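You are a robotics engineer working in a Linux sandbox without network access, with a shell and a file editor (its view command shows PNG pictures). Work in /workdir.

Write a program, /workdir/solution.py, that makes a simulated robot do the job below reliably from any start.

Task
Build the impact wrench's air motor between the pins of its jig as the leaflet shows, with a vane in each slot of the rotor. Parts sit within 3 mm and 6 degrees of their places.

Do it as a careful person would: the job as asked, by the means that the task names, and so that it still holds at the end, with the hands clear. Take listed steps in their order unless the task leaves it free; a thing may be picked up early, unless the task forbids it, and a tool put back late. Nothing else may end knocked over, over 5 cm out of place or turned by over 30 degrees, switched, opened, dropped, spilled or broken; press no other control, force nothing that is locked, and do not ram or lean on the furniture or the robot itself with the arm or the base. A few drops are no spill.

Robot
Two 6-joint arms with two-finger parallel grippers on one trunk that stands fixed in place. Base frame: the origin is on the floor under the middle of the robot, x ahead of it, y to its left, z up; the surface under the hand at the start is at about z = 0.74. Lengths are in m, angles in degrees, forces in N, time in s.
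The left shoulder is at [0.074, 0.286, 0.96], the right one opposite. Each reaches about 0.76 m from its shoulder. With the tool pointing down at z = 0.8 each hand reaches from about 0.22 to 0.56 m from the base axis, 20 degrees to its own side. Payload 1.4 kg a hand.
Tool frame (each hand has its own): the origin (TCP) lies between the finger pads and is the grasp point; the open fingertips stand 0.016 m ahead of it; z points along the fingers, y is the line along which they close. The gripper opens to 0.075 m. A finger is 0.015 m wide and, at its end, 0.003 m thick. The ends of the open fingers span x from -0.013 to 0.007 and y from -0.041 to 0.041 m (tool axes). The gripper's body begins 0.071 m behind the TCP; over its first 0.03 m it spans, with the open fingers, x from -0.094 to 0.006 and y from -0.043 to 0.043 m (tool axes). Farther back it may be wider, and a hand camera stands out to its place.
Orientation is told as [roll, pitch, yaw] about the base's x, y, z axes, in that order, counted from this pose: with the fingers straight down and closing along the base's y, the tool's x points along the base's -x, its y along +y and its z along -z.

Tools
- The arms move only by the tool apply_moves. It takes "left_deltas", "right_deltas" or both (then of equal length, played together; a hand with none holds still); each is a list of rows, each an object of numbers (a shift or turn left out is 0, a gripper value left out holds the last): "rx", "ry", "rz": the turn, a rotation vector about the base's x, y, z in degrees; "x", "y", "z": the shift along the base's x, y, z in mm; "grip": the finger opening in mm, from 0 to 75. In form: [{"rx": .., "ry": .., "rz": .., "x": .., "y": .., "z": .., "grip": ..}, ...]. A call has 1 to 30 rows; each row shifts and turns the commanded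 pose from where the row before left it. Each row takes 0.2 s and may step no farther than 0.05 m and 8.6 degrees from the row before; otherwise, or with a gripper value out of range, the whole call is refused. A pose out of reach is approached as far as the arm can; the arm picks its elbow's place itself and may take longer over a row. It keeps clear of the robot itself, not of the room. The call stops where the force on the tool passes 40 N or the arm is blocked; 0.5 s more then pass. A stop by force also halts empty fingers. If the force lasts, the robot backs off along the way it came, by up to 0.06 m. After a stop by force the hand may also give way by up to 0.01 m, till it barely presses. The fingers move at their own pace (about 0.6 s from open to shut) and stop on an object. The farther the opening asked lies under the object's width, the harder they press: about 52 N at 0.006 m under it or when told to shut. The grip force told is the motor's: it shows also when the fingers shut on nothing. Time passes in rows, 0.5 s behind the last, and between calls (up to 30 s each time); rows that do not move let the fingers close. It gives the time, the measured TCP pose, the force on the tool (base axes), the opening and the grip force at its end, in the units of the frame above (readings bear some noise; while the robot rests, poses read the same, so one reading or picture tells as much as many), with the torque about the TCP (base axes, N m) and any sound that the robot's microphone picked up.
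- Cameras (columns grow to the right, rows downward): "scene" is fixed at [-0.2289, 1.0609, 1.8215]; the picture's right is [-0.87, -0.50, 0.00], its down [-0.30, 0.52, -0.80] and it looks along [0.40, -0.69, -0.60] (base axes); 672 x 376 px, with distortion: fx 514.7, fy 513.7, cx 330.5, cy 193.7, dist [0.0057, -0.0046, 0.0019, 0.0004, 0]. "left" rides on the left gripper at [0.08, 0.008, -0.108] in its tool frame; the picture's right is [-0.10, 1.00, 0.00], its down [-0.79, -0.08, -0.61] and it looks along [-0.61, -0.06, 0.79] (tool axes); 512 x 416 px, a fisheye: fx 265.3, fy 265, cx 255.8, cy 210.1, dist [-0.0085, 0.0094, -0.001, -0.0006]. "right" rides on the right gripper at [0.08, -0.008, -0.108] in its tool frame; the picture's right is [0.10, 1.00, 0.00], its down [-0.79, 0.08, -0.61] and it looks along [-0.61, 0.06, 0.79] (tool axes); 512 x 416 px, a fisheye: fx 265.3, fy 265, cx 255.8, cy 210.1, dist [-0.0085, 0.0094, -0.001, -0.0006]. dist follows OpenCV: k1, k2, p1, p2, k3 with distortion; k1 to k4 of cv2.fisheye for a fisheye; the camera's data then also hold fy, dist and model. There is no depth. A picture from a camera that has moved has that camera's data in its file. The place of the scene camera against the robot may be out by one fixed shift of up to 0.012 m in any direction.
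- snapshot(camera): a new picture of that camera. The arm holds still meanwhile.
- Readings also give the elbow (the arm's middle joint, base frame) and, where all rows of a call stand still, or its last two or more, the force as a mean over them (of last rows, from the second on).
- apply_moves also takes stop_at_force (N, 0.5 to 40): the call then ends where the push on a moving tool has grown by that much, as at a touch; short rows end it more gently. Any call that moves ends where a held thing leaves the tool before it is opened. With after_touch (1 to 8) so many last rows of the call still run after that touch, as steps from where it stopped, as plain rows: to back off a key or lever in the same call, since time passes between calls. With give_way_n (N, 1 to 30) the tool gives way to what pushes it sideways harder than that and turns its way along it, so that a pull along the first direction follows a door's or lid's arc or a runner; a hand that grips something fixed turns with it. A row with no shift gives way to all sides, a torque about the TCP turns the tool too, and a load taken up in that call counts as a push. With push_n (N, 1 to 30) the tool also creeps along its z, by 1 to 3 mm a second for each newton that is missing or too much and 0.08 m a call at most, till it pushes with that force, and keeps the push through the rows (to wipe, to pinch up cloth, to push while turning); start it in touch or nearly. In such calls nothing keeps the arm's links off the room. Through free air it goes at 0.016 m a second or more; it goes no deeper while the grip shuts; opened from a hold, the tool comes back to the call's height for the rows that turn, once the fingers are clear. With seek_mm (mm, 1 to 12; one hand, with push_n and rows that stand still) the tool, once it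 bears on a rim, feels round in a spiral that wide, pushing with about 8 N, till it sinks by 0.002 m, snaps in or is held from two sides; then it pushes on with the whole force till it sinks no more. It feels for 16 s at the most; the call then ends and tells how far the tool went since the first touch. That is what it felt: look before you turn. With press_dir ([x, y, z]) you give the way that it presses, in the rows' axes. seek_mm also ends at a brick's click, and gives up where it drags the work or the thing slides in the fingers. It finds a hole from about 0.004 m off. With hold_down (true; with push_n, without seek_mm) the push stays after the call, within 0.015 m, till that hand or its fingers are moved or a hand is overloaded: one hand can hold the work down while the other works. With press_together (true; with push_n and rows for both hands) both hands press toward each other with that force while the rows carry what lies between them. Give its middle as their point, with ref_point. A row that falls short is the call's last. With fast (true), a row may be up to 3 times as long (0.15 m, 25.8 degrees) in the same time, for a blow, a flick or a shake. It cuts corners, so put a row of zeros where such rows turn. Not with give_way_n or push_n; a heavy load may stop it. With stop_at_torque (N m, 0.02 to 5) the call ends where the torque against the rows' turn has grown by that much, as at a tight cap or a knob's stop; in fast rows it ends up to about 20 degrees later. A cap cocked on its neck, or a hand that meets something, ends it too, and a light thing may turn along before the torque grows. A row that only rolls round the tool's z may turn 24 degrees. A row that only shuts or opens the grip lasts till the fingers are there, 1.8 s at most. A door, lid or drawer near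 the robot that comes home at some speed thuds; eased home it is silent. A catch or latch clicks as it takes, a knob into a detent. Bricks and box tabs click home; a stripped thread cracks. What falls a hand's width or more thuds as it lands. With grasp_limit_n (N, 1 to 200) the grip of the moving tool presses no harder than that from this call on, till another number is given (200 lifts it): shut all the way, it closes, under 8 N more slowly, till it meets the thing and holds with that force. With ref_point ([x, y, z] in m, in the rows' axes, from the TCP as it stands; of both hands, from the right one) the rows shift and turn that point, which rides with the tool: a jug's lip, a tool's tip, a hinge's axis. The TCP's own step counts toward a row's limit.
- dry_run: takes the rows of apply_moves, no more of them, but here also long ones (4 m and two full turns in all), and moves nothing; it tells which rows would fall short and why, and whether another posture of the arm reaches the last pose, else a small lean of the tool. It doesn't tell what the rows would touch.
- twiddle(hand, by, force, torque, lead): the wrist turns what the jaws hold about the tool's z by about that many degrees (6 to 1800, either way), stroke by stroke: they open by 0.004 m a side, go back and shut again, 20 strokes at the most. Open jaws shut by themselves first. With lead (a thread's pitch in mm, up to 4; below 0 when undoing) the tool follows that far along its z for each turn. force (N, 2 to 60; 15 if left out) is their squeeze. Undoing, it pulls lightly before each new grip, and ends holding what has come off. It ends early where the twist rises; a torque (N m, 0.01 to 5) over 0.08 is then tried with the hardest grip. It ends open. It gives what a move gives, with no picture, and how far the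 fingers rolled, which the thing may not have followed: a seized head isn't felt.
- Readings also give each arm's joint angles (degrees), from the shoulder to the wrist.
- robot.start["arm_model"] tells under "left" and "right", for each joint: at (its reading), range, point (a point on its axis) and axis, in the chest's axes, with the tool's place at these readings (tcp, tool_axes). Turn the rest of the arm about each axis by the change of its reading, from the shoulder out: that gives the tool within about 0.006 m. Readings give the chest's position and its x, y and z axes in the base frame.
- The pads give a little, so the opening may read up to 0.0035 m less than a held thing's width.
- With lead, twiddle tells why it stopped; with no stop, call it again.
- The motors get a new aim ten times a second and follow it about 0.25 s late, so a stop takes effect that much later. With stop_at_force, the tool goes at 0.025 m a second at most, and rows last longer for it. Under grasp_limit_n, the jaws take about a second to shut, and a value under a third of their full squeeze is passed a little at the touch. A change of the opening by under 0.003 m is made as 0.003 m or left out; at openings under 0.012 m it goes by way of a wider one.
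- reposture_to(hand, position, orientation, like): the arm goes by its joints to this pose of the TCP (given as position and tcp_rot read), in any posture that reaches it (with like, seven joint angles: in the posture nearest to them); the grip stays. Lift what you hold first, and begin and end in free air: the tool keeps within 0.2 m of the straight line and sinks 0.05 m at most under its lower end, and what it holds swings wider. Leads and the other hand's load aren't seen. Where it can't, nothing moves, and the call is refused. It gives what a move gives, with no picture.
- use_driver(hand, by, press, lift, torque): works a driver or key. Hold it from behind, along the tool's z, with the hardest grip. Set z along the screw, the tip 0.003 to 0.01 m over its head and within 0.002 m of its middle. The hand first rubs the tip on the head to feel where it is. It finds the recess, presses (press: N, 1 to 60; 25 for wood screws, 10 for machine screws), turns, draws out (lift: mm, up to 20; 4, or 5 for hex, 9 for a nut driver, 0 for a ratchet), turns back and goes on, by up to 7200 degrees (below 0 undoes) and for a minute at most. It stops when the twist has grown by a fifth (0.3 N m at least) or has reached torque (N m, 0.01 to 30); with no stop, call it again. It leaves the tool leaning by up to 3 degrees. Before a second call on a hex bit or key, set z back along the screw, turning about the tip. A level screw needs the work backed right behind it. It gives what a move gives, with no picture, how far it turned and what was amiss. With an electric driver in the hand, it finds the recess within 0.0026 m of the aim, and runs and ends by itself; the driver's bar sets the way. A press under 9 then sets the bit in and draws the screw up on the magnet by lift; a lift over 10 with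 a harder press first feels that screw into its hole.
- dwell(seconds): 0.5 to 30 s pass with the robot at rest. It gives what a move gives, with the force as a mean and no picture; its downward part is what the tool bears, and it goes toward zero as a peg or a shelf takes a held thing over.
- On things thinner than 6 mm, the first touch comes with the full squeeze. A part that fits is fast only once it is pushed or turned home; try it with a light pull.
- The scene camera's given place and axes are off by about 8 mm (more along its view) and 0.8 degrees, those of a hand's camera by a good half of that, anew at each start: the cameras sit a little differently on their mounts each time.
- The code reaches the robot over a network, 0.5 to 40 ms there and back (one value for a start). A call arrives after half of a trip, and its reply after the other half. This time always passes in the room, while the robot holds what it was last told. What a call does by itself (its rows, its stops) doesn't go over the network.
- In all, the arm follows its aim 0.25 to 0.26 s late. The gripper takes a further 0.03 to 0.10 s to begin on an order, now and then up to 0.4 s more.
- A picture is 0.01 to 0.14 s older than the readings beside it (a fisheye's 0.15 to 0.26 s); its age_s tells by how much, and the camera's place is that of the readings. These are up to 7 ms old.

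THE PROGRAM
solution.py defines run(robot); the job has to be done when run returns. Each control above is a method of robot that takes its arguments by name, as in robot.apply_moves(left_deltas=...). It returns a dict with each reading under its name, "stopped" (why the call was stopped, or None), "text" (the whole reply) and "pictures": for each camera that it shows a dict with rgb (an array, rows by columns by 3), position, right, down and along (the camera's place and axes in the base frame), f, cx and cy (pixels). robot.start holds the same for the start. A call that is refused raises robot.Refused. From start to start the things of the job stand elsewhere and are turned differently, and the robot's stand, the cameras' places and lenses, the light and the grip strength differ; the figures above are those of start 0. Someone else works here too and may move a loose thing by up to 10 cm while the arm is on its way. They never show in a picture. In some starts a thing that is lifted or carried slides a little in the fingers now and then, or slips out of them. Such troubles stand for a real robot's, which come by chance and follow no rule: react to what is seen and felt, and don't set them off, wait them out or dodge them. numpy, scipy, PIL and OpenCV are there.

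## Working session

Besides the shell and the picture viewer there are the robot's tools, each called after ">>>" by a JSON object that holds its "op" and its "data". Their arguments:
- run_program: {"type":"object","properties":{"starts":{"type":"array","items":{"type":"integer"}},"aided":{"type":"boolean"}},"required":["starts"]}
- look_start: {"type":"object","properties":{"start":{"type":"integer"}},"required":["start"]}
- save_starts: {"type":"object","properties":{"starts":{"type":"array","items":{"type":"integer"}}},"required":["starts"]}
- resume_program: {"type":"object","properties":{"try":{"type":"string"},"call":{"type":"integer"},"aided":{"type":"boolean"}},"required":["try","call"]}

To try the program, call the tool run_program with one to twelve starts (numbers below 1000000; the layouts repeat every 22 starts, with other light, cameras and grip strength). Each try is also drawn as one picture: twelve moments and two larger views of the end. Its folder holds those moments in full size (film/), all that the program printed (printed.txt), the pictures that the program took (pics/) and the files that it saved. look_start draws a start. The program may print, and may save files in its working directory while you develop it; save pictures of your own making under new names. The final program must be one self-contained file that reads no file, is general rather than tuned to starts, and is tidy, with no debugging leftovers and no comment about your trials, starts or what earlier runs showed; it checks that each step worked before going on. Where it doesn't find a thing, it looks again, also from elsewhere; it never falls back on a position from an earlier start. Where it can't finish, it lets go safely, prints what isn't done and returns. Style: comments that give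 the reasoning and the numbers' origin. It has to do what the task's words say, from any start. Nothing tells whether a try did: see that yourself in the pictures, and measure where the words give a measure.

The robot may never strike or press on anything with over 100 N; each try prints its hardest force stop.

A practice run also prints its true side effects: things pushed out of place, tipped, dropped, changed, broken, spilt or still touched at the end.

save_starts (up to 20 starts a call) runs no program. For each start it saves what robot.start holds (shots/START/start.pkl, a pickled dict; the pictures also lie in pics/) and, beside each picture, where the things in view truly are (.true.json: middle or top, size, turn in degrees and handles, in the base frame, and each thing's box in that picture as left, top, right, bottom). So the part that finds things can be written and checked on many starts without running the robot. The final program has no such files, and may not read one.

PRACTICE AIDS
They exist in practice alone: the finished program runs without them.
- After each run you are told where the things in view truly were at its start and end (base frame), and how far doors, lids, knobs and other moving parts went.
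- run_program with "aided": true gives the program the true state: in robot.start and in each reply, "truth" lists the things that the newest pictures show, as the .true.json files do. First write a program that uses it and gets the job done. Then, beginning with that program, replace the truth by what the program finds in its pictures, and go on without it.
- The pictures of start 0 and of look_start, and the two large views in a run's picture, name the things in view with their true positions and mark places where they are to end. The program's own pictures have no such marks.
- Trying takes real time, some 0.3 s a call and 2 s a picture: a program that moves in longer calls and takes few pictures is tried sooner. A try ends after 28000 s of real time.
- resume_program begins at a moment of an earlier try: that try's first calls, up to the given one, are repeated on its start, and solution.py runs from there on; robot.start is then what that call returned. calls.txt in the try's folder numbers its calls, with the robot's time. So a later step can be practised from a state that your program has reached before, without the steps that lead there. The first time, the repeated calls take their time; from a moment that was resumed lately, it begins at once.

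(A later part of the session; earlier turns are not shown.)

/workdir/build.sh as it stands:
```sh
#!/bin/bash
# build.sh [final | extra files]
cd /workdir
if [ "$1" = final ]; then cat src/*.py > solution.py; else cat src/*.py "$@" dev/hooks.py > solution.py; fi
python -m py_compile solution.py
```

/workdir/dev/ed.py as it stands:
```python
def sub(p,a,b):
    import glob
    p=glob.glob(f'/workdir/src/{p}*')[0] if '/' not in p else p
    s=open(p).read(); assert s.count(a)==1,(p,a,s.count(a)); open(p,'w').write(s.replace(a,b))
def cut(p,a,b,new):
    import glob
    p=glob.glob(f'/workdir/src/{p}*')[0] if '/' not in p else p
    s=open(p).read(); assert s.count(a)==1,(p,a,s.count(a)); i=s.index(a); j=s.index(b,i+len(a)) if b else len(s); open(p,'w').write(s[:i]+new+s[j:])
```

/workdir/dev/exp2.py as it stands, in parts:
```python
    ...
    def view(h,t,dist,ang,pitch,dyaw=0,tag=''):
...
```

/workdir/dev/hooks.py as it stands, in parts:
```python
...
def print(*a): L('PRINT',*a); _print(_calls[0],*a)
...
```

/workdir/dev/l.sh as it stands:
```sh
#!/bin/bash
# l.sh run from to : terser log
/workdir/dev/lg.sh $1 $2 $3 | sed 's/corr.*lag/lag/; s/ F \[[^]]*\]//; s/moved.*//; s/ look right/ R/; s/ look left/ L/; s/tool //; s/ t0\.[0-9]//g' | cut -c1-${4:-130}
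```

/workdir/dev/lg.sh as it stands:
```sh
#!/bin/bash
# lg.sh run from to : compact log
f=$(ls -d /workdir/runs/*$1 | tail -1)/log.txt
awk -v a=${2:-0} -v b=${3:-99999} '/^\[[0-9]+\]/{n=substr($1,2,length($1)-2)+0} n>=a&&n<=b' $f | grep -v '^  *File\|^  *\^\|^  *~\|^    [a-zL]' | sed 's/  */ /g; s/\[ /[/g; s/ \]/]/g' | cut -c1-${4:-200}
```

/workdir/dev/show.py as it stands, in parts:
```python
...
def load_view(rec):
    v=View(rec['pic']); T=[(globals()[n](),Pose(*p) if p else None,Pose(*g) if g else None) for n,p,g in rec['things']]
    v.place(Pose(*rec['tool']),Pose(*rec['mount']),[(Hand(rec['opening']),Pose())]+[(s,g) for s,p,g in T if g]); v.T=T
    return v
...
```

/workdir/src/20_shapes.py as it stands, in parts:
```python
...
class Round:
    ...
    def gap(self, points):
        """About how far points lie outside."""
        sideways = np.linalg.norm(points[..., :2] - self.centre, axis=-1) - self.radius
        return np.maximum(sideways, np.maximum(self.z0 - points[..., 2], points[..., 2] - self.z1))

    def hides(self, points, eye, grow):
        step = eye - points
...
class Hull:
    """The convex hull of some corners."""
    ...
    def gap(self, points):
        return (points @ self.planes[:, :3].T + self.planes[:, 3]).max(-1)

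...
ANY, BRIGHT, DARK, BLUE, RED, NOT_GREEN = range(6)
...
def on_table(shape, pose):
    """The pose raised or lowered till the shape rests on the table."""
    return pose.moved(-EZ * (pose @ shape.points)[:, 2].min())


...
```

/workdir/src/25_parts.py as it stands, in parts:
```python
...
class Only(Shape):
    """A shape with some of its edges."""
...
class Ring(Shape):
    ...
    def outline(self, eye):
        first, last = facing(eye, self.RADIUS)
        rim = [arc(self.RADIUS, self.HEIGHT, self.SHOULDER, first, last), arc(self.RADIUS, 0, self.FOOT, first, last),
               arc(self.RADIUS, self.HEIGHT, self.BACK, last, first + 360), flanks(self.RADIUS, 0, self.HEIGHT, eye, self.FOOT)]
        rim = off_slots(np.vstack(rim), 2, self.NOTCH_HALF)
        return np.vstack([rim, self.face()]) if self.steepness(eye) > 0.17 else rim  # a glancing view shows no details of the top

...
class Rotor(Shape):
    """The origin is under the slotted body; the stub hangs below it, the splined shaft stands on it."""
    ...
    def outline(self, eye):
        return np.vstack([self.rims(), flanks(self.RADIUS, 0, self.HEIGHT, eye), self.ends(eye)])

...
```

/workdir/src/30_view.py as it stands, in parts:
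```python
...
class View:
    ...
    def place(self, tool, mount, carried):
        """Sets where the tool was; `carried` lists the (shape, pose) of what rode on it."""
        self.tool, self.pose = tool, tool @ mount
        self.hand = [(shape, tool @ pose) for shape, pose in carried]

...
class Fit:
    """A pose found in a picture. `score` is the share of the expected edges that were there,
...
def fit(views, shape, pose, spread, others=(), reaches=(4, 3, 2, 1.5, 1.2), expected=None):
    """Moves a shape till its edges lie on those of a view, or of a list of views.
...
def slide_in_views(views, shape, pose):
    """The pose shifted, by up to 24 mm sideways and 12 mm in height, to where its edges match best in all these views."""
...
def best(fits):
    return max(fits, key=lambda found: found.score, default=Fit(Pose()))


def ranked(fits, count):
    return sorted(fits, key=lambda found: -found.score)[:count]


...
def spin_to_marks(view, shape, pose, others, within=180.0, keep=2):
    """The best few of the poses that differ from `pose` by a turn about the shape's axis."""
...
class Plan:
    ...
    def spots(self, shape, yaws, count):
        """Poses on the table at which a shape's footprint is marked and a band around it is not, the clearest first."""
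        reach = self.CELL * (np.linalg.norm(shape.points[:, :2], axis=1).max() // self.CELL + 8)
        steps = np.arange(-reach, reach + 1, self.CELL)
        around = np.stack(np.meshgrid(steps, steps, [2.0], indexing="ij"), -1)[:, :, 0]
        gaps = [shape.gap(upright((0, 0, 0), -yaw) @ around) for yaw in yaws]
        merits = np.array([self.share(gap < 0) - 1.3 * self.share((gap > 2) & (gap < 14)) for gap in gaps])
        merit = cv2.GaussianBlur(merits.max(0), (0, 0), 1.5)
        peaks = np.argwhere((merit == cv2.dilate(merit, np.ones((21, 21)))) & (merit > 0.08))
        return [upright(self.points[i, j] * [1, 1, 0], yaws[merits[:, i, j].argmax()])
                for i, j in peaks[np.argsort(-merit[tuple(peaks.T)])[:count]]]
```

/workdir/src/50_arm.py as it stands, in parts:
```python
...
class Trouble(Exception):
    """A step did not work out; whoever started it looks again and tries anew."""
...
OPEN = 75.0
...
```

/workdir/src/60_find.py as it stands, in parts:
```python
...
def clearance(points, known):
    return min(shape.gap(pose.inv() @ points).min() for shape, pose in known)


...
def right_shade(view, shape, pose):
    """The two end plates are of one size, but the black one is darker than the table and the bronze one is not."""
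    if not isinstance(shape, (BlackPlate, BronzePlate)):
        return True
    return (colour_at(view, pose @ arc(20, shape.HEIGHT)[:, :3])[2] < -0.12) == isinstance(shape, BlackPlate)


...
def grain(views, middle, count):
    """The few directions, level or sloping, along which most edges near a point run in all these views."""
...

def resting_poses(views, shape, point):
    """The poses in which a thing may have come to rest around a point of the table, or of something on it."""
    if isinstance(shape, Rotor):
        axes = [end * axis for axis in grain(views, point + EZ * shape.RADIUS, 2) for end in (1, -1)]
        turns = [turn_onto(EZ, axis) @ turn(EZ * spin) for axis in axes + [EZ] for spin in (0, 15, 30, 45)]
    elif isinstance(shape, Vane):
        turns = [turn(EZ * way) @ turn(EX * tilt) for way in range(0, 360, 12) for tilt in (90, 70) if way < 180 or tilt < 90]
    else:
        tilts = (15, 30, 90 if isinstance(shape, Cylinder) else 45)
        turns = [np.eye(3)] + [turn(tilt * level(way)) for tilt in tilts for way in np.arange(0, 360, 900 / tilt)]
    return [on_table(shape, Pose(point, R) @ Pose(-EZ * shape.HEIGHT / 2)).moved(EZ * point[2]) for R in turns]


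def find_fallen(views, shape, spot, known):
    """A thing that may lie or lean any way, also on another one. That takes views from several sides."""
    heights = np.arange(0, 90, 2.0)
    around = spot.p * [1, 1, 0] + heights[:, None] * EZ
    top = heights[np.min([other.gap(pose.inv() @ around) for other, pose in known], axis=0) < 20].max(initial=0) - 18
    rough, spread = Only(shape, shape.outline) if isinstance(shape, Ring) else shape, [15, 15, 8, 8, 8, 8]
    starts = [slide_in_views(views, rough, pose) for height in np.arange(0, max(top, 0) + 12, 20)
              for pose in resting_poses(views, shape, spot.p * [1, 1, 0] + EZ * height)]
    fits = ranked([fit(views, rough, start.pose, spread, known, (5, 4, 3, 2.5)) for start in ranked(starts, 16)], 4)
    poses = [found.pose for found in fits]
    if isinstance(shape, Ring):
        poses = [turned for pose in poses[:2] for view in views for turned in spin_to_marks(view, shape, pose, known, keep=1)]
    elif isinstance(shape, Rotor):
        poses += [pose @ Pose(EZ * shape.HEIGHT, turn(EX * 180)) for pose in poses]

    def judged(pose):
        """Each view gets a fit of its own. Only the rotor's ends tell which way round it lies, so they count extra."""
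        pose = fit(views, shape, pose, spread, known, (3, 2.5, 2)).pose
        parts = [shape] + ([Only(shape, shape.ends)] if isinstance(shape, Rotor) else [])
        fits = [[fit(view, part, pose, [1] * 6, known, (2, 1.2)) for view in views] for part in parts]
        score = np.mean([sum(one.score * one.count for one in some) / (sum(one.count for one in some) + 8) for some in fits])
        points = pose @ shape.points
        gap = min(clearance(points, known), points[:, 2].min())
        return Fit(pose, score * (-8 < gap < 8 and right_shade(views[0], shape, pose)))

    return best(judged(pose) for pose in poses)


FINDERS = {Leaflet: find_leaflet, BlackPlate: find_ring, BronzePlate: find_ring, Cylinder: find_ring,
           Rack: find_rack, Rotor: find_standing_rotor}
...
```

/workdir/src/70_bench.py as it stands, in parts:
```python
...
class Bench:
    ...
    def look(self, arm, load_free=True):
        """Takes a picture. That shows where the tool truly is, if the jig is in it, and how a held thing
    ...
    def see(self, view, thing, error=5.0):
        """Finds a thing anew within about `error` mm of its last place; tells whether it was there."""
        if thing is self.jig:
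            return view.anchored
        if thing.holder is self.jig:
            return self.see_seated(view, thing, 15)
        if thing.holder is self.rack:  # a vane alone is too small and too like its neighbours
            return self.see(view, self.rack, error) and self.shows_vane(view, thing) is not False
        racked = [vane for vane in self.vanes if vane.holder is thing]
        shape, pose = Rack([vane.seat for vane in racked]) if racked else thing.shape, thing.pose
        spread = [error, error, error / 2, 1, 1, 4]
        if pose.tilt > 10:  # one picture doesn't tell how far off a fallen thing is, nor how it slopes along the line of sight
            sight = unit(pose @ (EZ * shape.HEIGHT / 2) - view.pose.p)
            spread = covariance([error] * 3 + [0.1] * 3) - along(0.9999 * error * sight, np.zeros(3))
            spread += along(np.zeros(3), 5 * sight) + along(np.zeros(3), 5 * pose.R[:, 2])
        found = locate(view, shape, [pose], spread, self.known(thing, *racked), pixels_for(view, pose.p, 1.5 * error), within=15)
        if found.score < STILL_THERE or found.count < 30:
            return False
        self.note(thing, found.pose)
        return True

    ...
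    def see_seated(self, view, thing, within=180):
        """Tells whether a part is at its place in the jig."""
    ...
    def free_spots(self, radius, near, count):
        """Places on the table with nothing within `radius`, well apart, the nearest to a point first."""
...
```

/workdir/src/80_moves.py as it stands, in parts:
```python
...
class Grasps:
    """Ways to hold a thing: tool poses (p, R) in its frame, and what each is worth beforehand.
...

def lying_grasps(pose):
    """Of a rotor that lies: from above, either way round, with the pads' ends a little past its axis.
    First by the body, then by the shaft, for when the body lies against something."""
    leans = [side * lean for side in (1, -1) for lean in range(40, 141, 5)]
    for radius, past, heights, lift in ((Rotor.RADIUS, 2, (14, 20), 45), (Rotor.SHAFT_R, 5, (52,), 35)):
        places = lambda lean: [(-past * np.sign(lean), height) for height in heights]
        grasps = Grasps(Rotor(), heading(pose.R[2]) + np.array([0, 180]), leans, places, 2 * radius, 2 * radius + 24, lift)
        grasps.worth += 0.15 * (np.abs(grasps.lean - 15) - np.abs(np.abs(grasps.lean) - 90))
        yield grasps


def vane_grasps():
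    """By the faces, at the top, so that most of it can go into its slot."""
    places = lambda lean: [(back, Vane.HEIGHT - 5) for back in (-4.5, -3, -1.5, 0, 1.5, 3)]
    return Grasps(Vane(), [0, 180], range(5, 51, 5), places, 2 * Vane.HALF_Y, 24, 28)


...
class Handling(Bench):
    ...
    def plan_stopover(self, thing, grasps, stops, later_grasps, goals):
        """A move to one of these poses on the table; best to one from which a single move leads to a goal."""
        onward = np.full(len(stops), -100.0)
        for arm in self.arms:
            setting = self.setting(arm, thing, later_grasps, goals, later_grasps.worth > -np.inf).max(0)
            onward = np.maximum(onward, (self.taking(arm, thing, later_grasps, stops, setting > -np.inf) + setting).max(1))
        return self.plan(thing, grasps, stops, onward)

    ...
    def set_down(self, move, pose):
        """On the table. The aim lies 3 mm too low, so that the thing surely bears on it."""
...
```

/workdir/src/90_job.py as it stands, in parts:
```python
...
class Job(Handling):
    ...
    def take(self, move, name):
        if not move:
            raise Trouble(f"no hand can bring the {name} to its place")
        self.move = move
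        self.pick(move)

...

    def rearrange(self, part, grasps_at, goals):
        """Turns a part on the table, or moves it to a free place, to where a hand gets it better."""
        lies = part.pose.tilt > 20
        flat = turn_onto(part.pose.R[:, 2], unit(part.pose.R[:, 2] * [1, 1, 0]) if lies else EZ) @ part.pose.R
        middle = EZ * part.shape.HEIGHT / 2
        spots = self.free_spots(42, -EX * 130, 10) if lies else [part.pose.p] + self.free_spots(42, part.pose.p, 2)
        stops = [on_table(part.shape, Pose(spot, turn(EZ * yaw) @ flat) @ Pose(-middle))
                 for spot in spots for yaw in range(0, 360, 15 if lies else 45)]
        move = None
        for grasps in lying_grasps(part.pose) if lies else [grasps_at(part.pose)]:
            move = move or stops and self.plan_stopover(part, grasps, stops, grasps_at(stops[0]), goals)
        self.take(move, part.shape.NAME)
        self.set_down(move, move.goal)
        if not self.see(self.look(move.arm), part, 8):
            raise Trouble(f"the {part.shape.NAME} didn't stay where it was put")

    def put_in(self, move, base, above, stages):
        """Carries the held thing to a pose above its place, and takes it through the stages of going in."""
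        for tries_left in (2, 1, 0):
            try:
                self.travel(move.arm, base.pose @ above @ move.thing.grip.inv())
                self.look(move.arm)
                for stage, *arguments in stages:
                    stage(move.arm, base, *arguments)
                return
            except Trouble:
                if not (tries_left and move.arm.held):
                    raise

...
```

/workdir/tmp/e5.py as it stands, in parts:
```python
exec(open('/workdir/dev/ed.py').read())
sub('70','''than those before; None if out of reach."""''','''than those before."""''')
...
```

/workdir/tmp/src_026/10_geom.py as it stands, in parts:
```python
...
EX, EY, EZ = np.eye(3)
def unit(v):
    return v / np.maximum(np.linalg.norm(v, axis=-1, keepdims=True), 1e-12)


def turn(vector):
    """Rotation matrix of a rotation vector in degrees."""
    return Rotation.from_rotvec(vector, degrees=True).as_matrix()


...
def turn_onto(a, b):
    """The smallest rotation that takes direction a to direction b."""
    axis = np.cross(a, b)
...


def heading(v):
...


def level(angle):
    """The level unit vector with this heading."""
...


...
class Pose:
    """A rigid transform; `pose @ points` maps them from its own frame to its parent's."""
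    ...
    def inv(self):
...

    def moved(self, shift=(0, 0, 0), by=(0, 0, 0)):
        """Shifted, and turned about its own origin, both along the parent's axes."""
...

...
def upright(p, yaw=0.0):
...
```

View /workdir/tmp/a.png

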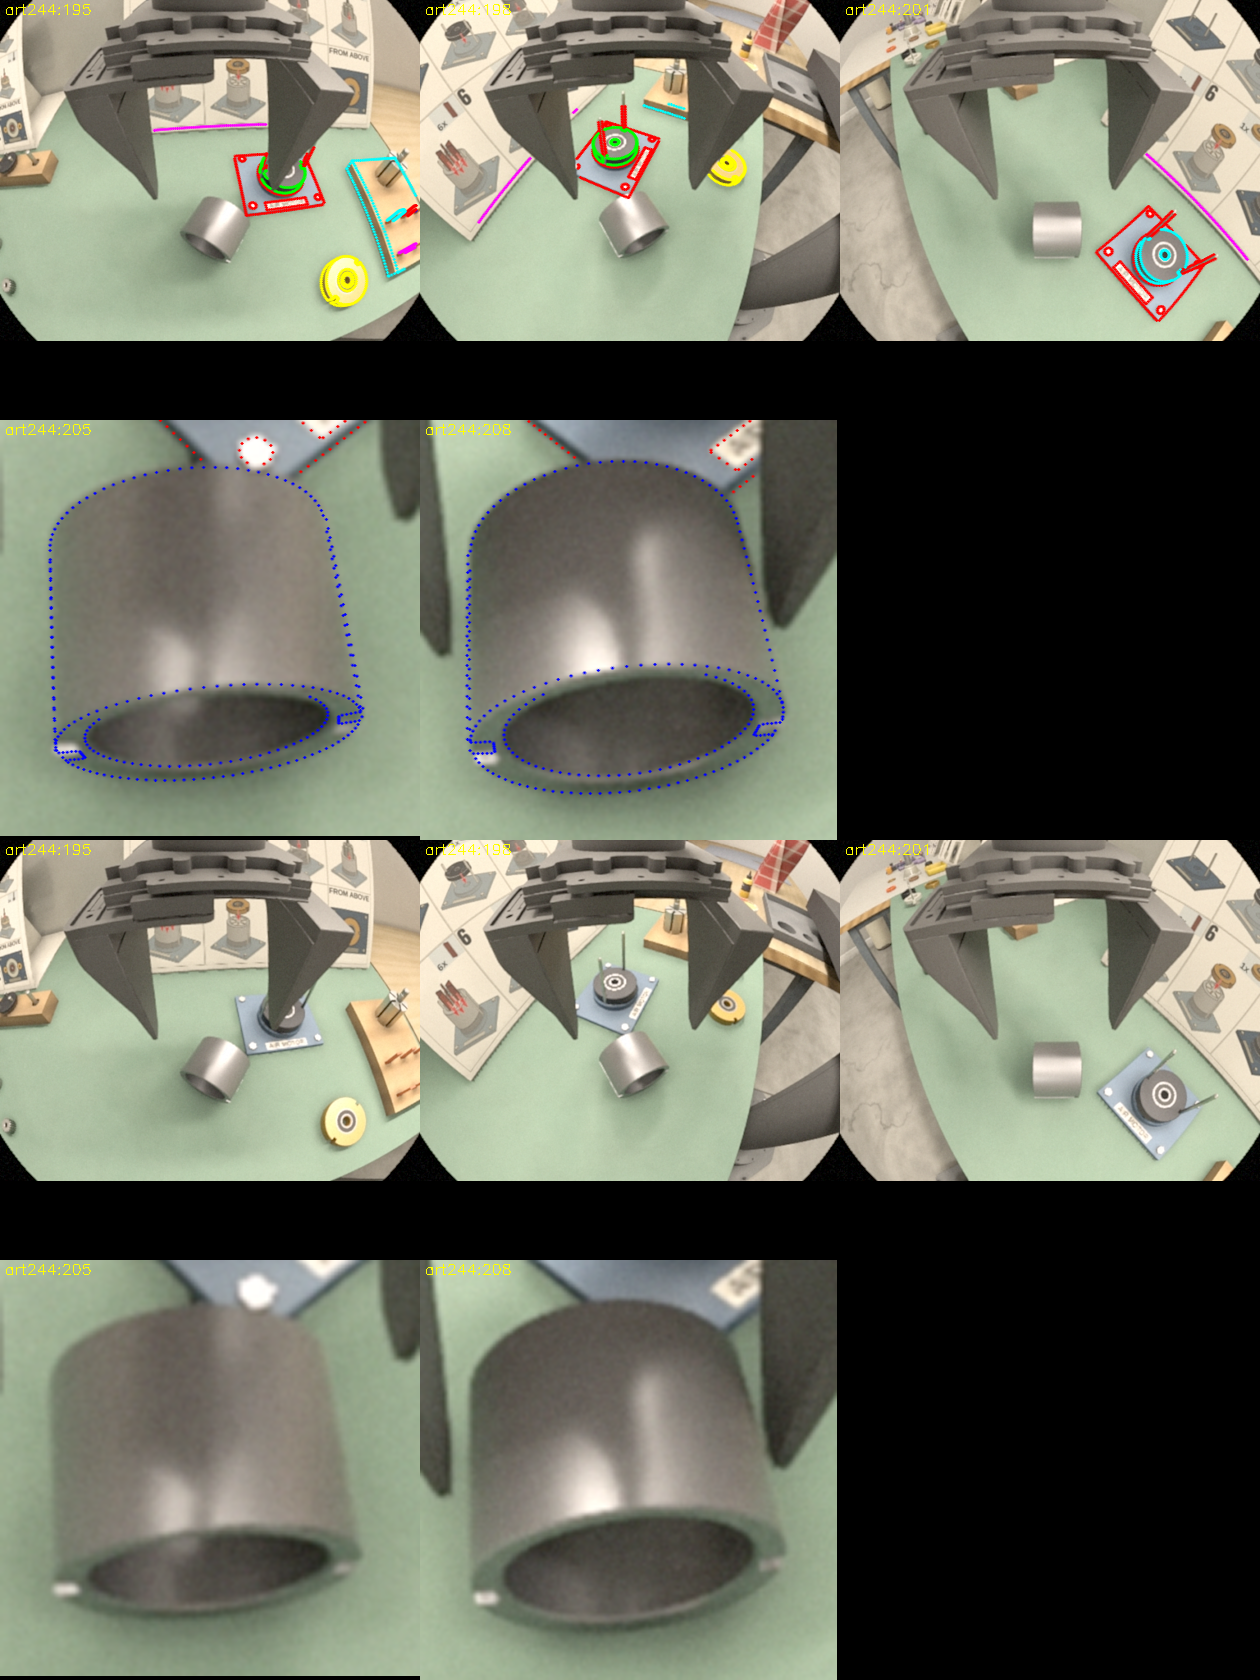

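```bash
cd /workdir && cp -r src tmp/src_029 && dev/l.sh 029_start247 0 9999 | grep -n -E "FORCED|see_seated rotor|fallen|PRINT|find rotor" | head -40; dev/l.sh 029_start245 0 9999 | grep -E "fallen|PRINT|see cyl" | head -30;  dev/l.sh 029_start246 0 9999 | grep -E "fallen|PRINT|find black" | head -20
```

```text
7:[26] find rotor True [-12.3 -139.2 19.2] y15.6 cpu 22
19:[44] FORCED drop black end plate share 0.54
20:[45] PRINT the black end plate has slipped from the fingers; looking again
30:[79] find rotor True [-10.9 -139.1 17.2] y15.9 t1.6 cpu 46
74:[130] FORCED drop cylinder share 0.17
75:[131] PRINT the cylinder has slipped from the fingers; looking again
84:[167] find rotor True [-12.3 -141.3 19.1] y15.4 t1.5 cpu 72
131:[219] FORCED drop rotor share 0.89
132:[220] PRINT the rotor has slipped from the fingers; looking again
135:[226] see_seated rotor False 0.58/188 [5.9 0.2 28.8] y4.5 
137:[229] see_seated rotor False 0.64/170 [1.5 4.7 28.5] y4.3 
143:[266] fallen rotor [259, 262, 266] spot [0. 0. 0.] 0.00 [1.9 -0.9 37.7] y2.0 t4.7 head 153 35s
147:[275] fallen rotor [269, 272, 275] spot [-0.3 -118.7 2.6] 0.00 [5.7 -122.9 79.7] y-9.5 t125.9 head 47 16s
148:[275] fallen rotor [269, 272, 275] spot [-11.8 -163.3 2.2] 0.25 [-2.4 -138. 47.3] y44.2 t94.1 head -102 16s
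149:[275] fallen rotor [269, 272, 275] spot [-48.8 -106.3 3.] 0.17 [-30.3 -91.5 60.3] y21.6 t124.6 head -90 18s
150:[275] fallen rotor [269, 272, 275] spot [-60.2 -150.8 2.6] 0.00 [-76.5 -116.9 11.] y14.7 t91.0 head -104 18s
151:[275] fallen rotor [269, 272, 275] spot [-97.2 -93.8 3.4] 0.00 [-118.8 -78.7 14.7] y27.0 t86.6 head -103 25s
152:[275] fallen rotor [269, 272, 275] spot [-108.6 -138.4 3.] 0.31 [-132.1 -144.9 41.] y-28.6 t89.7 head 75 28s
156:[285] fallen rotor [279, 282, 285] spot [-102. 190. 0.] 0.00 [-94.3 220.3 16.7] y41.9 t123.0 head -63 19s
160:[294] fallen rotor [288, 291, 294] spot [26. 324. 0.] 0.33 [31.2 327.3 15.7] y5.0 t77.0 head 95 11s
164:[303] fallen rotor [297, 300, 303] spot [-136. 332. 0.] 0.14 [-138.3 349.1 62.5] y-87.1 t178.1 head 56 12s
168:[312] fallen rotor [306, 309, 312] spot [-84. 376. 0.] 0.16 [-86.3 392.9 5.8] y132.0 t49.6 head 169 11s
169:[312] find rotor False cpu 346
170:[312] PRINT the rotor is not to be found; looking again
177:[348] fallen rotor [341, 344, 348] spot [0. 0. 0.] 0.00 [1.9 -0.2 37.3] y2.2 t4.1 head 167 36s
181:[357] fallen rotor [351, 354, 357] spot [0.9 -120.2 0.5] 0.19 [15.7 -125.2 54.1] y11.7 t129.3 head 45 18s
182:[357] fallen rotor [351, 354, 357] spot [-10.5 -164.7 -0.2] 0.00 [0.3 -173.8 48.2] y18.0 t91.4 head 75 18s
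183:[357] fallen rotor [351, 354, 357] spot [-47.5 -107.8 1.] 0.18 [-30.3 -91.1 58.5] y5.6 t125.1 head -90 27s
184:[357] fallen rotor [351, 354, 357] spot [-58.9 -152.3 0.2] 0.17 [-74.8 -173.7 57.3] y49.3 t97.4 head 76 26s
185:[357] fallen rotor [351, 354, 357] spot [-95.9 -95.3 1.4] 0.29 [-113.1 -74. 46.4] y54.1 t100.9 head -106 24s
186:[357] fallen rotor [351, 354, 357] spot [-107.4 -139.9 0.6] 0.29 [-133. -149.3 43.7] y37.1 t97.5 head 77 27s
190:[367] fallen rotor [361, 364, 367] spot [-98. 194. 0.] 0.00 [-102.4 217.3 9.1] y-0.5 t101.3 head -37 20s
194:[376] fallen rotor [370, 373, 376] spot [24. 326. 0.] 0.21 [39.4 323.2 24.8] y6.5 t95.7 head 89 11s
198:[385] fallen rotor [379, 382, 385] spot [-138. 332. 0.] 0.14 [-139.3 348.1 62.1] y35.4 t175.1 head -65 11s
202:[394] fallen rotor [388, 391, 394] spot [-84. 372. 0.] 0.21 [-84.4 395.1 10.5] y12.0 t86.8 head -167 11s
203:[394] find rotor False cpu 612
204:[394] PRINT the rotor is not to be found; looking again
211:[430] fallen rotor [423, 426, 430] spot [0. 0. 0.] 0.00 [2.2 -0.3 37.2] y2.1 t5.0 head 166 32s
215:[439] fallen rotor [433, 436, 439] spot [0.1 -119.5 2.2] 0.25 [13.2 -129.4 45.3] y25.5 t80.6 head 82 16s
216:[439] fallen rotor [433, 436, 439] spot [-11.5 -164. 2.5] 0.31 [2.9 -172.1 44.7] y18.7 t89.5 head 76 16s
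[31] PRINT the black end plate is not where it was; looking again
[80] PRINT the black end plate has slipped from the fingers; looking again
[153] see cylinder True 0.58/304 [-105.9 35.4 -1.] y-20.6 t1.0 
[156] see cylinder True 0.64/289 [-105.7 35.3 -1.9] y-20.7 t1.7 
[159] see cylinder True 0.60/291 [-105.9 35.2 -1.] y-20.0 t1.6 
[164] PRINT the cylinder has slipped from the fingers; looking again
[208] fallen cylinder [202, 205, 208] spot [-138. 34. 0.] 0.46 [-145. 13.5 25.9] y174.7 t89.6 head 71 17s
[212] see cylinder True 0.42/273 [-145.1 13.9 25.8] y170.9 t89.5 
[215] see cylinder True 0.38/259 [-145.4 12.9 26.4] y177.1 t89.5 
[218] see cylinder False 0.33/264 [-144.6 13.2 26.] y160.9 t89.4 
[218] PRINT the cylinder is not where it was; looking again
[262] fallen cylinder [256, 259, 262] spot [-138. 34. 0.] 0.43 [-130.9 51.9 23.4] y147.7 t88.4 head -110 16s
[266] see cylinder True 0.36/272 [-131. 52.1 23.5] y132.7 t88.3 
[269] see cylinder False 0.31/277 [-132.6 52.9 23.9] y121.2 t88.5 
[269] PRINT the cylinder is not where it was; looking again
[313] fallen cylinder [307, 310, 313] spot [-136. 36. 0.] 0.44 [-142.6 13.6 25.3] y175.0 t91.0 head 71 18s
[317] see cylinder True 0.43/203 [-142.7 13.2 25.1] y166.3 t91.0 
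[320] see cylinder True 0.43/242 [-140.3 12.7 25.8] y152.6 t91.2 
[320] PRINT the cylinder is not where it was; looking again
[364] fallen cylinder [358, 361, 364] spot [-134. 32. 0.] 0.47 [-128.5 50.3 24.9] y-36.0 t89.3 head -109 18s
[368] see cylinder True 0.39/273 [-128.5 50.6 25.] y-35.1 t89.4 
[371] see cylinder True 0.43/258 [-127.9 50.8 25.3] y-30.6 t89.3 
[374] see cylinder True 0.40/261 [-129.4 51.5 25.2] y-17.6 t89.3 
[374] PRINT the cylinder is not where it was; looking again
[418] fallen cylinder [412, 415, 418] spot [-136. 34. 0.] 0.47 [-129.8 51.1 24.3] y-34.6 t88.6 head -109 17s
[423] see cylinder True 0.44/260 [-130.1 51.1 24.2] y-33.5 t88.7 
[426] see cylinder True 0.47/294 [-130.1 51.6 24.6] y-22.5 t88.7 
[429] see cylinder True 0.50/273 [-132.3 52.6 24.6] y-8.4 t88.7 
[429] PRINT the cylinder is not where it was; looking again
[474] fallen cylinder [468, 471, 474] spot [-136. 36. 0.] 0.47 [-130.2 51.2 24.8] y-36.2 t89.2 head -109 16s
[26] find black end plate True [-127.5 196.9 0.] y17.0 t1.2 cpu 16
[42] PRINT the black end plate has slipped from the fingers; looking again
[90] fallen black end plate [82, 86, 90] spot [0. 0. 0.] 0.59 [0.1 0.5 -1.4] y-0.0 t2.5 head -54 22s
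[90] find black end plate True [0.1 0.5 -1.4] y-0.0 t2.5 cpu 67
[90] PRINT no hand can bring the black end plate to its place; looking again
[127] fallen black end plate [119, 123, 127] spot [0. 0. 0.] 0.27 [1.6 1.4 -0.9] y51.9 t12.3 head -142 23s
[136] fallen black end plate [130, 133, 136] spot [-104. 48. 0.] 0.32 [-100.4 48.1 14.2] y-27.0 t30.6 head 172 13s
[145] fallen black end plate [139, 142, 145] spot [-98.5 64.5 1.8] 0.31 [-101.5 47.2 13.4] y60.8 t12.2 head -2 13s
[155] fallen black end plate [149, 152, 155] spot [98. -170. 0.] 0.00 [114.2 -182.5 3.2] y67.0 t36.9 head 39 12s
[165] fallen black end plate [159, 162, 165] spot [106. 182. 0.] 0.00 [93.3 176.7 10.4] y-86.5 t50.6 head -5 22s
[174] fallen black end plate [168, 171, 174] spot [44. 334. 0.] 0.19 [38.6 339.1 11.6] y3.1 t43.9 head 46 12s
[183] fallen black end plate [177, 180, 183] spot [-82. 410. 0.] 0.00 [-91.7 421.7 5.7] y-76.3 t48.6 head -4 12s
[192] fallen black end plate [186, 189, 192] spot [-138. 418. 0.] 0.00 [-141.1 418.6 3.8] y19.8 t44.6 head 12 12s
[192] find black end plate False cpu 239
[192] PRINT the black end plate is not to be found; looking again
[229] fallen black end plate [221, 225, 229] spot [0. 0. 0.] 0.30 [1.5 1.4 -0.7] y54.6 t11.7 head -144 21s
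[238] fallen black end plate [232, 235, 238] spot [-102. 46. 0.] 0.00 [-98.6 46. -1.3] y-91.7 t23.6 head 136 12s
[247] fallen black end plate [241, 244, 247] spot [-94. 72. 0.] 0.31 [-103.1 47. 1.8] y66.1 t18.7 head 34 12s
[256] fallen black end plate [250, 253, 256] spot [-100.6 47.1 1.] 0.31 [-100.1 48.1 13.7] y-44.7 t29.0 head 176 12s
[265] fallen black end plate [259, 262, 265] spot [106. 184. 0.] 0.24 [104.8 176.4 44.2] y28.8 t44.4 head -5 21s
```

```bash
cd /workdir && cat > tmp/e30.py <<'EOF'
exec(open('/workdir/dev/ed.py').read())
sub('20','''        sideways = np.linalg.norm(points[..., :2] - self.centre, axis=-1) - self.radius
''','''        sideways = np.linalg.norm(points[..., :2] - self.centre, axis=-1) - self.radius
        if self.bore:
            sideways = np.maximum(sideways, self.bore - np.linalg.norm(points[..., :2] - self.bore_centre, axis=-1))
''')
sub('30','''        gaps = [shape.gap(upright((0, 0, 0), -yaw) @ around) for yaw in yaws]
''','''        gaps = [Hull(shape.points).gap(upright((0, 0, 0), -yaw) @ around) for yaw in yaws]
''')
cut('60','def resting_poses','FINDERS =','''def resting_poses(views, shape, point):
    """The poses in which a thing may have come to rest around a point of the table, or of something on it."""
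    if isinstance(shape, Rotor):
        axes = [end * axis for axis in grain(views, point + EZ * shape.RADIUS, 2) for end in (1, -1)]
        turns = [turn_onto(EZ, axis) @ turn(EZ * spin) for axis in axes + [EZ] for spin in (0, 15, 30, 45)]
    else:
        turns = [np.eye(3)] + [turn(tilt * level(way)) for tilt in (15, 30, 45) for way in np.arange(0, 360, 900 / tilt)]
    if isinstance(shape, Cylinder):  # its ends are alike: the one toward the robot is taken for the top; it rolls onto its thick wall
        turns += [turn(EZ * way) @ turn(EX * 90) for way in range(-180, 0, 10)]
    return [on_table(shape, Pose(point, R) @ Pose(-EZ * shape.HEIGHT / 2)).moved(EZ * point[2]) for R in turns]


def fallen(shape):
    """A fallen ring's faces mirror other things than an upright one's, so its outline may have edges of any kind."""
    if not isinstance(shape, Ring):
        return shape
    return Only(shape, lambda eye: np.c_[shape.outline(eye)[:, :6], np.full(len(shape.outline(eye)), ANY)])


def rests(shape, pose, known):
    """Whether a thing at this pose touches something and is sunk into nothing, as far as a first sighting tells."""
    points = pose @ shape.points
    core = (points + points.mean(0)) / 2
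    return -8 < min(clearance(points, known), points[:, 2].min()) < 8 and clearance(core, known) > -4


def find_fallen(views, shape, spot, known):
    """A thing that may lie or lean any way, also on another one. That takes views from several sides."""
    heights = np.arange(0, 90, 2.0)
    around = spot.p * [1, 1, 0] + heights[:, None] * EZ
    top = heights[np.min([other.gap(pose.inv() @ around) for other, pose in known], axis=0) < 20].max(initial=0) - 18
    rough, spread = fallen(shape), [15, 15, 8, 8, 8, 8]
    starts = [slide_in_views(views, rough, pose) for height in np.arange(0, max(top, 0) + 12, 20)
              for pose in resting_poses(views, shape, spot.p * [1, 1, 0] + EZ * height)]
    fits = ranked([fit(views, rough, start.pose, spread, known, (5, 4, 3, 2.5)) for start in ranked(starts, 16)], 4)
    poses = [found.pose for found in fits]
    if isinstance(shape, Ring):
        poses = [turned for pose in poses[:2] for view in views for turned in spin_to_marks(view, shape, pose, known, keep=1)]
    else:
        poses += [pose @ Pose(EZ * shape.HEIGHT, turn(EX * 180)) for pose in poses]

    def judged(pose):
        """Each view gets a fit of its own. Only the rotor's ends tell which way round it lies, so they count extra."""
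        pose = fit(views, shape, pose, spread, known, (3, 2.5, 2)).pose
        parts = [shape, Only(shape, shape.ends) if isinstance(shape, Rotor) else rough]
        fits = [[fit(view, part, pose, [1] * 6, known, (2, 1.2)) for view in views] for part in parts]
        score = np.mean([sum(one.score * one.count for one in some) / (sum(one.count for one in some) + 8) for some in fits])
        return Fit(pose, score * (rests(shape, pose, known) and right_shade(views[0], shape, pose)))

    return best(judged(pose) for pose in poses)


''')
sub('70','''            sight = unit(pose @ (EZ * shape.HEIGHT / 2) - view.pose.p)
''','''            sight, shape = unit(pose @ (EZ * shape.HEIGHT / 2) - view.pose.p), fallen(shape)
''')
EOF
python tmp/e30.py && ./build.sh && cat > tmp/f2.py <<'EOF'
__name__='x'
exec(open('/workdir/dev/show.py').read())
import time
def views_of(run,ns):
    V=pickle.load(open(glob.glob(f'/workdir/runs/*{run}/views.pkl')[-1],'rb')); return [load_view(V[n]) for n in ns]
cases=[('029_start244',(164,167,170),(0,0),Cylinder),('029_start244',(173,176,180),(84,8),Cylinder),('029_start244',(183,187,191),(84,-64),Cylinder),('029_start244',(195,198,201),(-66,90),Cylinder),
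('029_start245',(202,205,208),(-138,34),Cylinder),('029_start245',(358,361,364),(-134,32),Cylinder),
('029_start247',(259,262,266),(0,0),Rotor),
('029_start246',(82,86,90),(0,0),BlackPlate),('029_start246',(130,133,136),(-104,48),BlackPlate),('029_start246',(149,152,155),(98,-170),BlackPlate),('029_start246',(168,171,174),(44,334),BlackPlate),('029_start246',(177,180,183),(-82,410),BlackPlate),('029_start246',(259,262,265),(106,184),BlackPlate)]
for run,ns,spot,S in cases[int(sys.argv[1])::2]:
    vs=views_of(run,ns); known=[(s,p) for s,p,g in vs[0].T if p and not g and not isinstance(s,S)]
    t=time.process_time(); f=find_fallen(vs,S(),Pose((*spot,0)),known); print(run,S.NAME,ns,'%.2f'%f.score,f.pose.p,'tilt %.0f head %.0f'%(f.pose.tilt,heading(f.pose.R[:,2])),'y up %.2f'%f.pose.R[2,1],'%.1fs'%(time.process_time()-t))
EOF
(python tmp/f2.py 0 & python tmp/f2.py 1; wait)
```

```text
029_start244 cylinder (173, 176, 180) 0.23 [111.92  11.11  23.15] tilt 33 head 154 y up -0.45 15.7s
029_start244 cylinder (195, 198, 201) 0.57 [-49.89  76.65  25.85] tilt 89 head 145 y up 0.97 18.5s
029_start245 cylinder (358, 361, 364) 0.57 [-128.72   50.19   25.44] tilt 90 head -109 y up 0.95 18.9s
029_start246 black end plate (82, 86, 90) 0.00 [ 0.13  0.49 -1.35] tilt 3 head -54 y up 0.04 19.8s
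029_start246 black end plate (149, 152, 155) 0.00 [ 102.25 -161.78   18.05] tilt 45 head -11 y up -0.48 10.6s
029_start246 black end plate (177, 180, 183) 0.00 [-86.65 420.66   3.99] tilt 51 head -10 y up -0.54 10.8s
029_start244 cylinder (164, 167, 170) 0.00 [-1.69 -6.41 11.43] tilt 42 head 89 y up 0.67 35.0s
029_start244 cylinder (183, 187, 191) 0.23 [ 71.46 -41.02  24.98] tilt 42 head -33 y up -0.32 18.2s
029_start245 cylinder (202, 205, 208) 0.51 [-131.15   51.73   23.73] tilt 88 head -110 y up 0.97 18.6s
029_start247 rotor (259, 262, 266) 0.63 [ 2.11 -1.   37.7 ] tilt 5 head 154 y up -0.04 33.6s
029_start246 black end plate (130, 133, 136) 0.00 [-97.99  45.87  23.15] tilt 21 head 120 y up -0.29 11.2s
029_start246 black end plate (168, 171, 174) 0.21 [ 42.19 334.18  10.84] tilt 44 head 74 y up -0.69 10.1s
029_start246 black end plate (259, 262, 265) 0.00 [104.89 166.97   9.37] tilt 56 head -19 y up 0.82 19.3s
```

```bash
cd /workdir && cat > tmp/e31.py <<'EOF'
exec(open('/workdir/dev/ed.py').read())
cut('80','def lying_grasps','def vane_grasps','''def lying_grasps(shape, pose):
    """Of a round thing that lies: from above, either way round, with the pads' ends a little past its axis.
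    First by the body; a rotor then by the shaft, for when its body lies against something."""
    leans = [side * lean for side in (1, -1) for lean in range(40, 141, 5)]
    holds = [(shape.RADIUS, 2, (14, 20, 26), 45)] + [(Rotor.SHAFT_R, 5, (52,), 35)] * isinstance(shape, Rotor)
    for radius, past, heights, lift in holds:
        places = lambda lean: [(-past * np.sign(lean), height) for height in heights]
        grasps = Grasps(shape, heading(pose.R[2]) + np.array([0, 180]), leans, places, 2 * radius, min(OPEN, 2 * radius + 24), lift)
        grasps.worth += 0.15 * (np.abs(grasps.lean - 15) - np.abs(np.abs(grasps.lean) - 90))
        yield grasps


''')
cut('90','    def rearrange','    def put_in','''    def rearrange(self, part, grasps_at, goals):
        """Turns a part on the table, or moves it to a free place, to where a hand gets it better.
        A rotor that lies stays so, since it would hardly stand on its stub; a ring is stood up."""
        lies = part.pose.tilt > 50
        stays = lies and part is self.rotor
        flat = turn_onto(part.pose.R[:, 2], unit(part.pose.R[:, 2] * [1, 1, 0]) if stays else EZ) @ part.pose.R
        spots = self.free_spots(42, -EX * 130, 10 if stays else 4) if lies else [part.pose.p] + self.free_spots(42, part.pose.p, 2)
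        stops = [on_table(part.shape, Pose(spot, turn(EZ * yaw) @ flat) @ Pose(-EZ * part.shape.HEIGHT / 2))
                 for spot in spots for yaw in range(0, 360, 15 if stays else 45)]
        move = None
        for grasps in lying_grasps(part.shape, part.pose) if lies else [grasps_at(part.pose)]:
            move = move or stops and self.plan_stopover(part, grasps, stops, grasps_at(stops[0]), goals)
        self.take(move, part.shape.NAME)
        self.set_down(move, move.goal)
        if not self.see(self.look(move.arm), part, 8):
            raise Trouble(f"the {part.shape.NAME} didn't stay where it was put")

''')
EOF
grep -n "tilt" src/*.py
```

```text
src/10_geom.py:72:    def tilt(self):
src/60_find.py:114:        turns = [np.eye(3)] + [turn(tilt * level(way)) for tilt in (15, 30, 45) for way in np.arange(0, 360, 900 / tilt)]
src/70_bench.py:114:        if pose.tilt > 10:  # one picture doesn't tell how far off a fallen thing is, nor how it slopes along the line of sight
src/80_moves.py:49:    if pose.tilt > 20:
src/90_job.py:95:        lies = part.pose.tilt > 20
```

```bash
cd /workdir && python - <<'EOF'
s=open('tmp/e31.py').read()
s=s.replace('''        lies = part.pose.tilt > 50
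        stays = lies and part is self.rotor
''','''        stays = part is self.rotor and part.pose.tilt > 20
        lies = stays or part.pose.tilt > 50
''').replace('''self.look(move.arm), part, 8):''','''self.look(move.arm), part, 8, 180):''')
s+='''
sub('70',"def see(self, view, thing, error=5.0):","def see(self, view, thing, error=5.0, within=15.0):")
sub('70',"""Finds a thing anew within about `error` mm of its last place; tells whether it was there.""","""Finds a thing anew within about `error` mm and `within` degrees of its last place; tells whether it was there.""")
sub('70',"return self.see_seated(view, thing, 15)","return self.see_seated(view, thing, within)")
sub('70',"1.5 * error), within=15)","1.5 * error), within)")
sub('70',"""            found = finder(views[0], thing.shape, place[0], known)
""","""            found = finder(views[0], thing.shape, place[0], known)
            found.score *= rests(thing.shape, found.pose, known)
""")
'''
open('tmp/e31.py','w').write(s)
EOF
python tmp/e31.py && ./build.sh dev/drops.py && ls runs/029_start244/ck* runs/029_start245/ck* runs/029_start247/ck*; cat runs/029_start244/calls.txt | sed -n '125,140p'
```

```text
runs/029_start244/ck0.pkl
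runs/029_start244/ck111.pkl
runs/029_start244/ck126.pkl
runs/029_start244/ck201.pkl
runs/029_start244/ck208.pkl
runs/029_start244/ck252.pkl
runs/029_start244/ck26.pkl
runs/029_start244/ck267.pkl
runs/029_start244/ck311.pkl
runs/029_start244/ck315.pkl
runs/029_start244/ck359.pkl
runs/029_start244/ck363.pkl
runs/029_start244/ck407.pkl
runs/029_start244/ck411.pkl
runs/029_start244/ck45.pkl
runs/029_start244/ck455.pkl
runs/029_start244/ck459.pkl
runs/029_start244/ck503.pkl
runs/029_start244/ck79.pkl
runs/029_start245/ck0.pkl
runs/029_start245/ck114.pkl
runs/029_start245/ck149.pkl
runs/029_start245/ck164.pkl
runs/029_start245/ck208.pkl
runs/029_start245/ck218.pkl
runs/029_start245/ck26.pkl
runs/029_start245/ck262.pkl
runs/029_start245/ck269.pkl
runs/029_start245/ck31.pkl
runs/029_start245/ck313.pkl
runs/029_start245/ck320.pkl
runs/029_start245/ck364.pkl
runs/029_start245/ck374.pkl
runs/029_start245/ck418.pkl
runs/029_start245/ck429.pkl
runs/029_start245/ck474.pkl
runs/029_start245/ck488.pkl
runs/029_start245/ck533.pkl
runs/029_start245/ck64.pkl
runs/029_start245/ck80.pkl
runs/029_start247/ck0.pkl
runs/029_start247/ck115.pkl
runs/029_start247/ck131.pkl
runs/029_start247/ck167.pkl
runs/029_start247/ck205.pkl
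runs/029_start247/ck220.pkl
runs/029_start247/ck26.pkl
runs/029_start247/ck312.pkl
runs/029_start247/ck394.pkl
runs/029_start247/ck45.pkl
runs/029_start247/ck476.pkl
runs/029_start247/ck558.pkl
runs/029_start247/ck642.pkl
runs/029_start247/ck671.pkl
runs/029_start247/ck79.pkl
125 219.1 s apply_moves
126 220.1 s dwell
127 221.2 s dwell
128 221.2 s snapshot
129 226.3 s apply_moves
130 227.3 s dwell
131 227.3 s snapshot
132 233.7 s apply_moves
133 234.7 s dwell
134 234.7 s snapshot
135 240.3 s apply_moves
136 241.4 s apply_moves
137 242.4 s dwell
138 242.4 s snapshot
139 244.8 s apply_moves
140 245.9 s dwell
```

```bash
cd /workdir && python - <<'EOF'
exec(open('/workdir/dev/ed.py').read())
cut('60','def rests','def find_fallen','''def rests(shape, pose, known):
    """Whether a thing at this pose touches something and its core is sunk into nothing, as far as a first sighting tells."""
    points = pose @ shape.points
    core = 0.7 * points + 0.3 * points.mean(0)
    gap = lambda some: min(clearance(some, known), some[:, 2].min())
    return gap(points) < 8 and gap(core) > -4


''')
EOF
cat > dev/stop.py <<'EOF'
def fit_vane(self):
    print('rotor is in'); self.empty=[]; self.bronze.holder=self.jig
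Job.fit_vane=fit_vane
EOF
./build.sh dev/stop.py && echo /workdir/runs/029_start244/ck126.pkl > tmp/resume.txt
```

```text
(no output)
```

>>> {"op": "resume_program", "data": {"try": "029_start244", "call": 126, "aided": true}}

```text
start 244: the program ran to its end; ended at 603 s after 184 calls; force stops 0; side effects: none; picture: runs/030_start244/film.png
truly, at the start (base frame, m): black end plate middle [0.356, 0.16, 0.746], turned 86.0 degrees; motor cylinder middle [0.492, 0.245, 0.76], turned -131.0 degrees; slotted rotor middle [0.475, -0.11, 0.783], turned -90.0 degrees; bronze end plate middle [0.36, 0.012, 0.746], turned -54.0 degrees; fibre vane middle [0.365, -0.074, 0.764], turned -90.0 degrees; fibre vane middle [0.41, -0.075, 0.764], turned -90.0 degrees; fibre vane middle [0.364, -0.109, 0.764], turned -90.0 degrees; fibre vane middle [0.409, -0.11, 0.764], turned -90.0 degrees; fibre vane middle [0.364, -0.144, 0.764], turned -90.0 degrees; fibre vane middle [0.409, -0.145, 0.764], turned -90.0 degrees; vane rack middle [0.427, -0.11, 0.749], turned -90.0 degrees; chisel grease pot middle [0.346, -0.287, 0.76], turned -90.0 degrees; spare motor brush middle [0.421, -0.327, 0.754], turned -90.0 degrees; care kit tray middle [0.181, -0.382, 0.752], turned -90.0 degrees; red pot lid middle [0.348, -0.377, 0.745], turned 90.0 degrees; spare motor brush middle [0.421, -0.387, 0.754], turned -90.0 degrees
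truly, at the end (base frame, m): black end plate middle [0.501, 0.055, 0.762], turned 90.0 degrees; motor cylinder middle [0.501, 0.055, 0.788], turned -90.0 degrees; slotted rotor middle [0.501, 0.055, 0.793], turned -61.0 degrees; bronze end plate middle [0.36, 0.012, 0.746], turned -54.0 degrees; fibre vane middle [0.361, -0.074, 0.764], turned -89.0 degrees; fibre vane middle [0.406, -0.073, 0.764], turned -89.0 degrees; fibre vane middle [0.361, -0.109, 0.764], turned -89.0 degrees; fibre vane middle [0.407, -0.108, 0.764], turned -89.0 degrees; fibre vane middle [0.362, -0.144, 0.764], turned -89.0 degrees; fibre vane middle [0.407, -0.143, 0.764], turned -89.0 degrees; small oil bottle middle [0.346, -0.457, 0.783], turned -90.0 degrees; red pot lid middle [0.348, -0.377, 0.745], turned 90.0 degrees; care kit tray middle [0.181, -0.382, 0.752], turned -90.0 degrees; steel planet gear middle [0.366, 0.404, 0.746], turned -90.0 degrees; steel planet gear middle [0.366, 0.456, 0.746], turned -90.0 degrees; chisel grease pot middle [0.346, -0.287, 0.76], turned -90.0 degrees
307 rotor is in
310 the air motor is built
```

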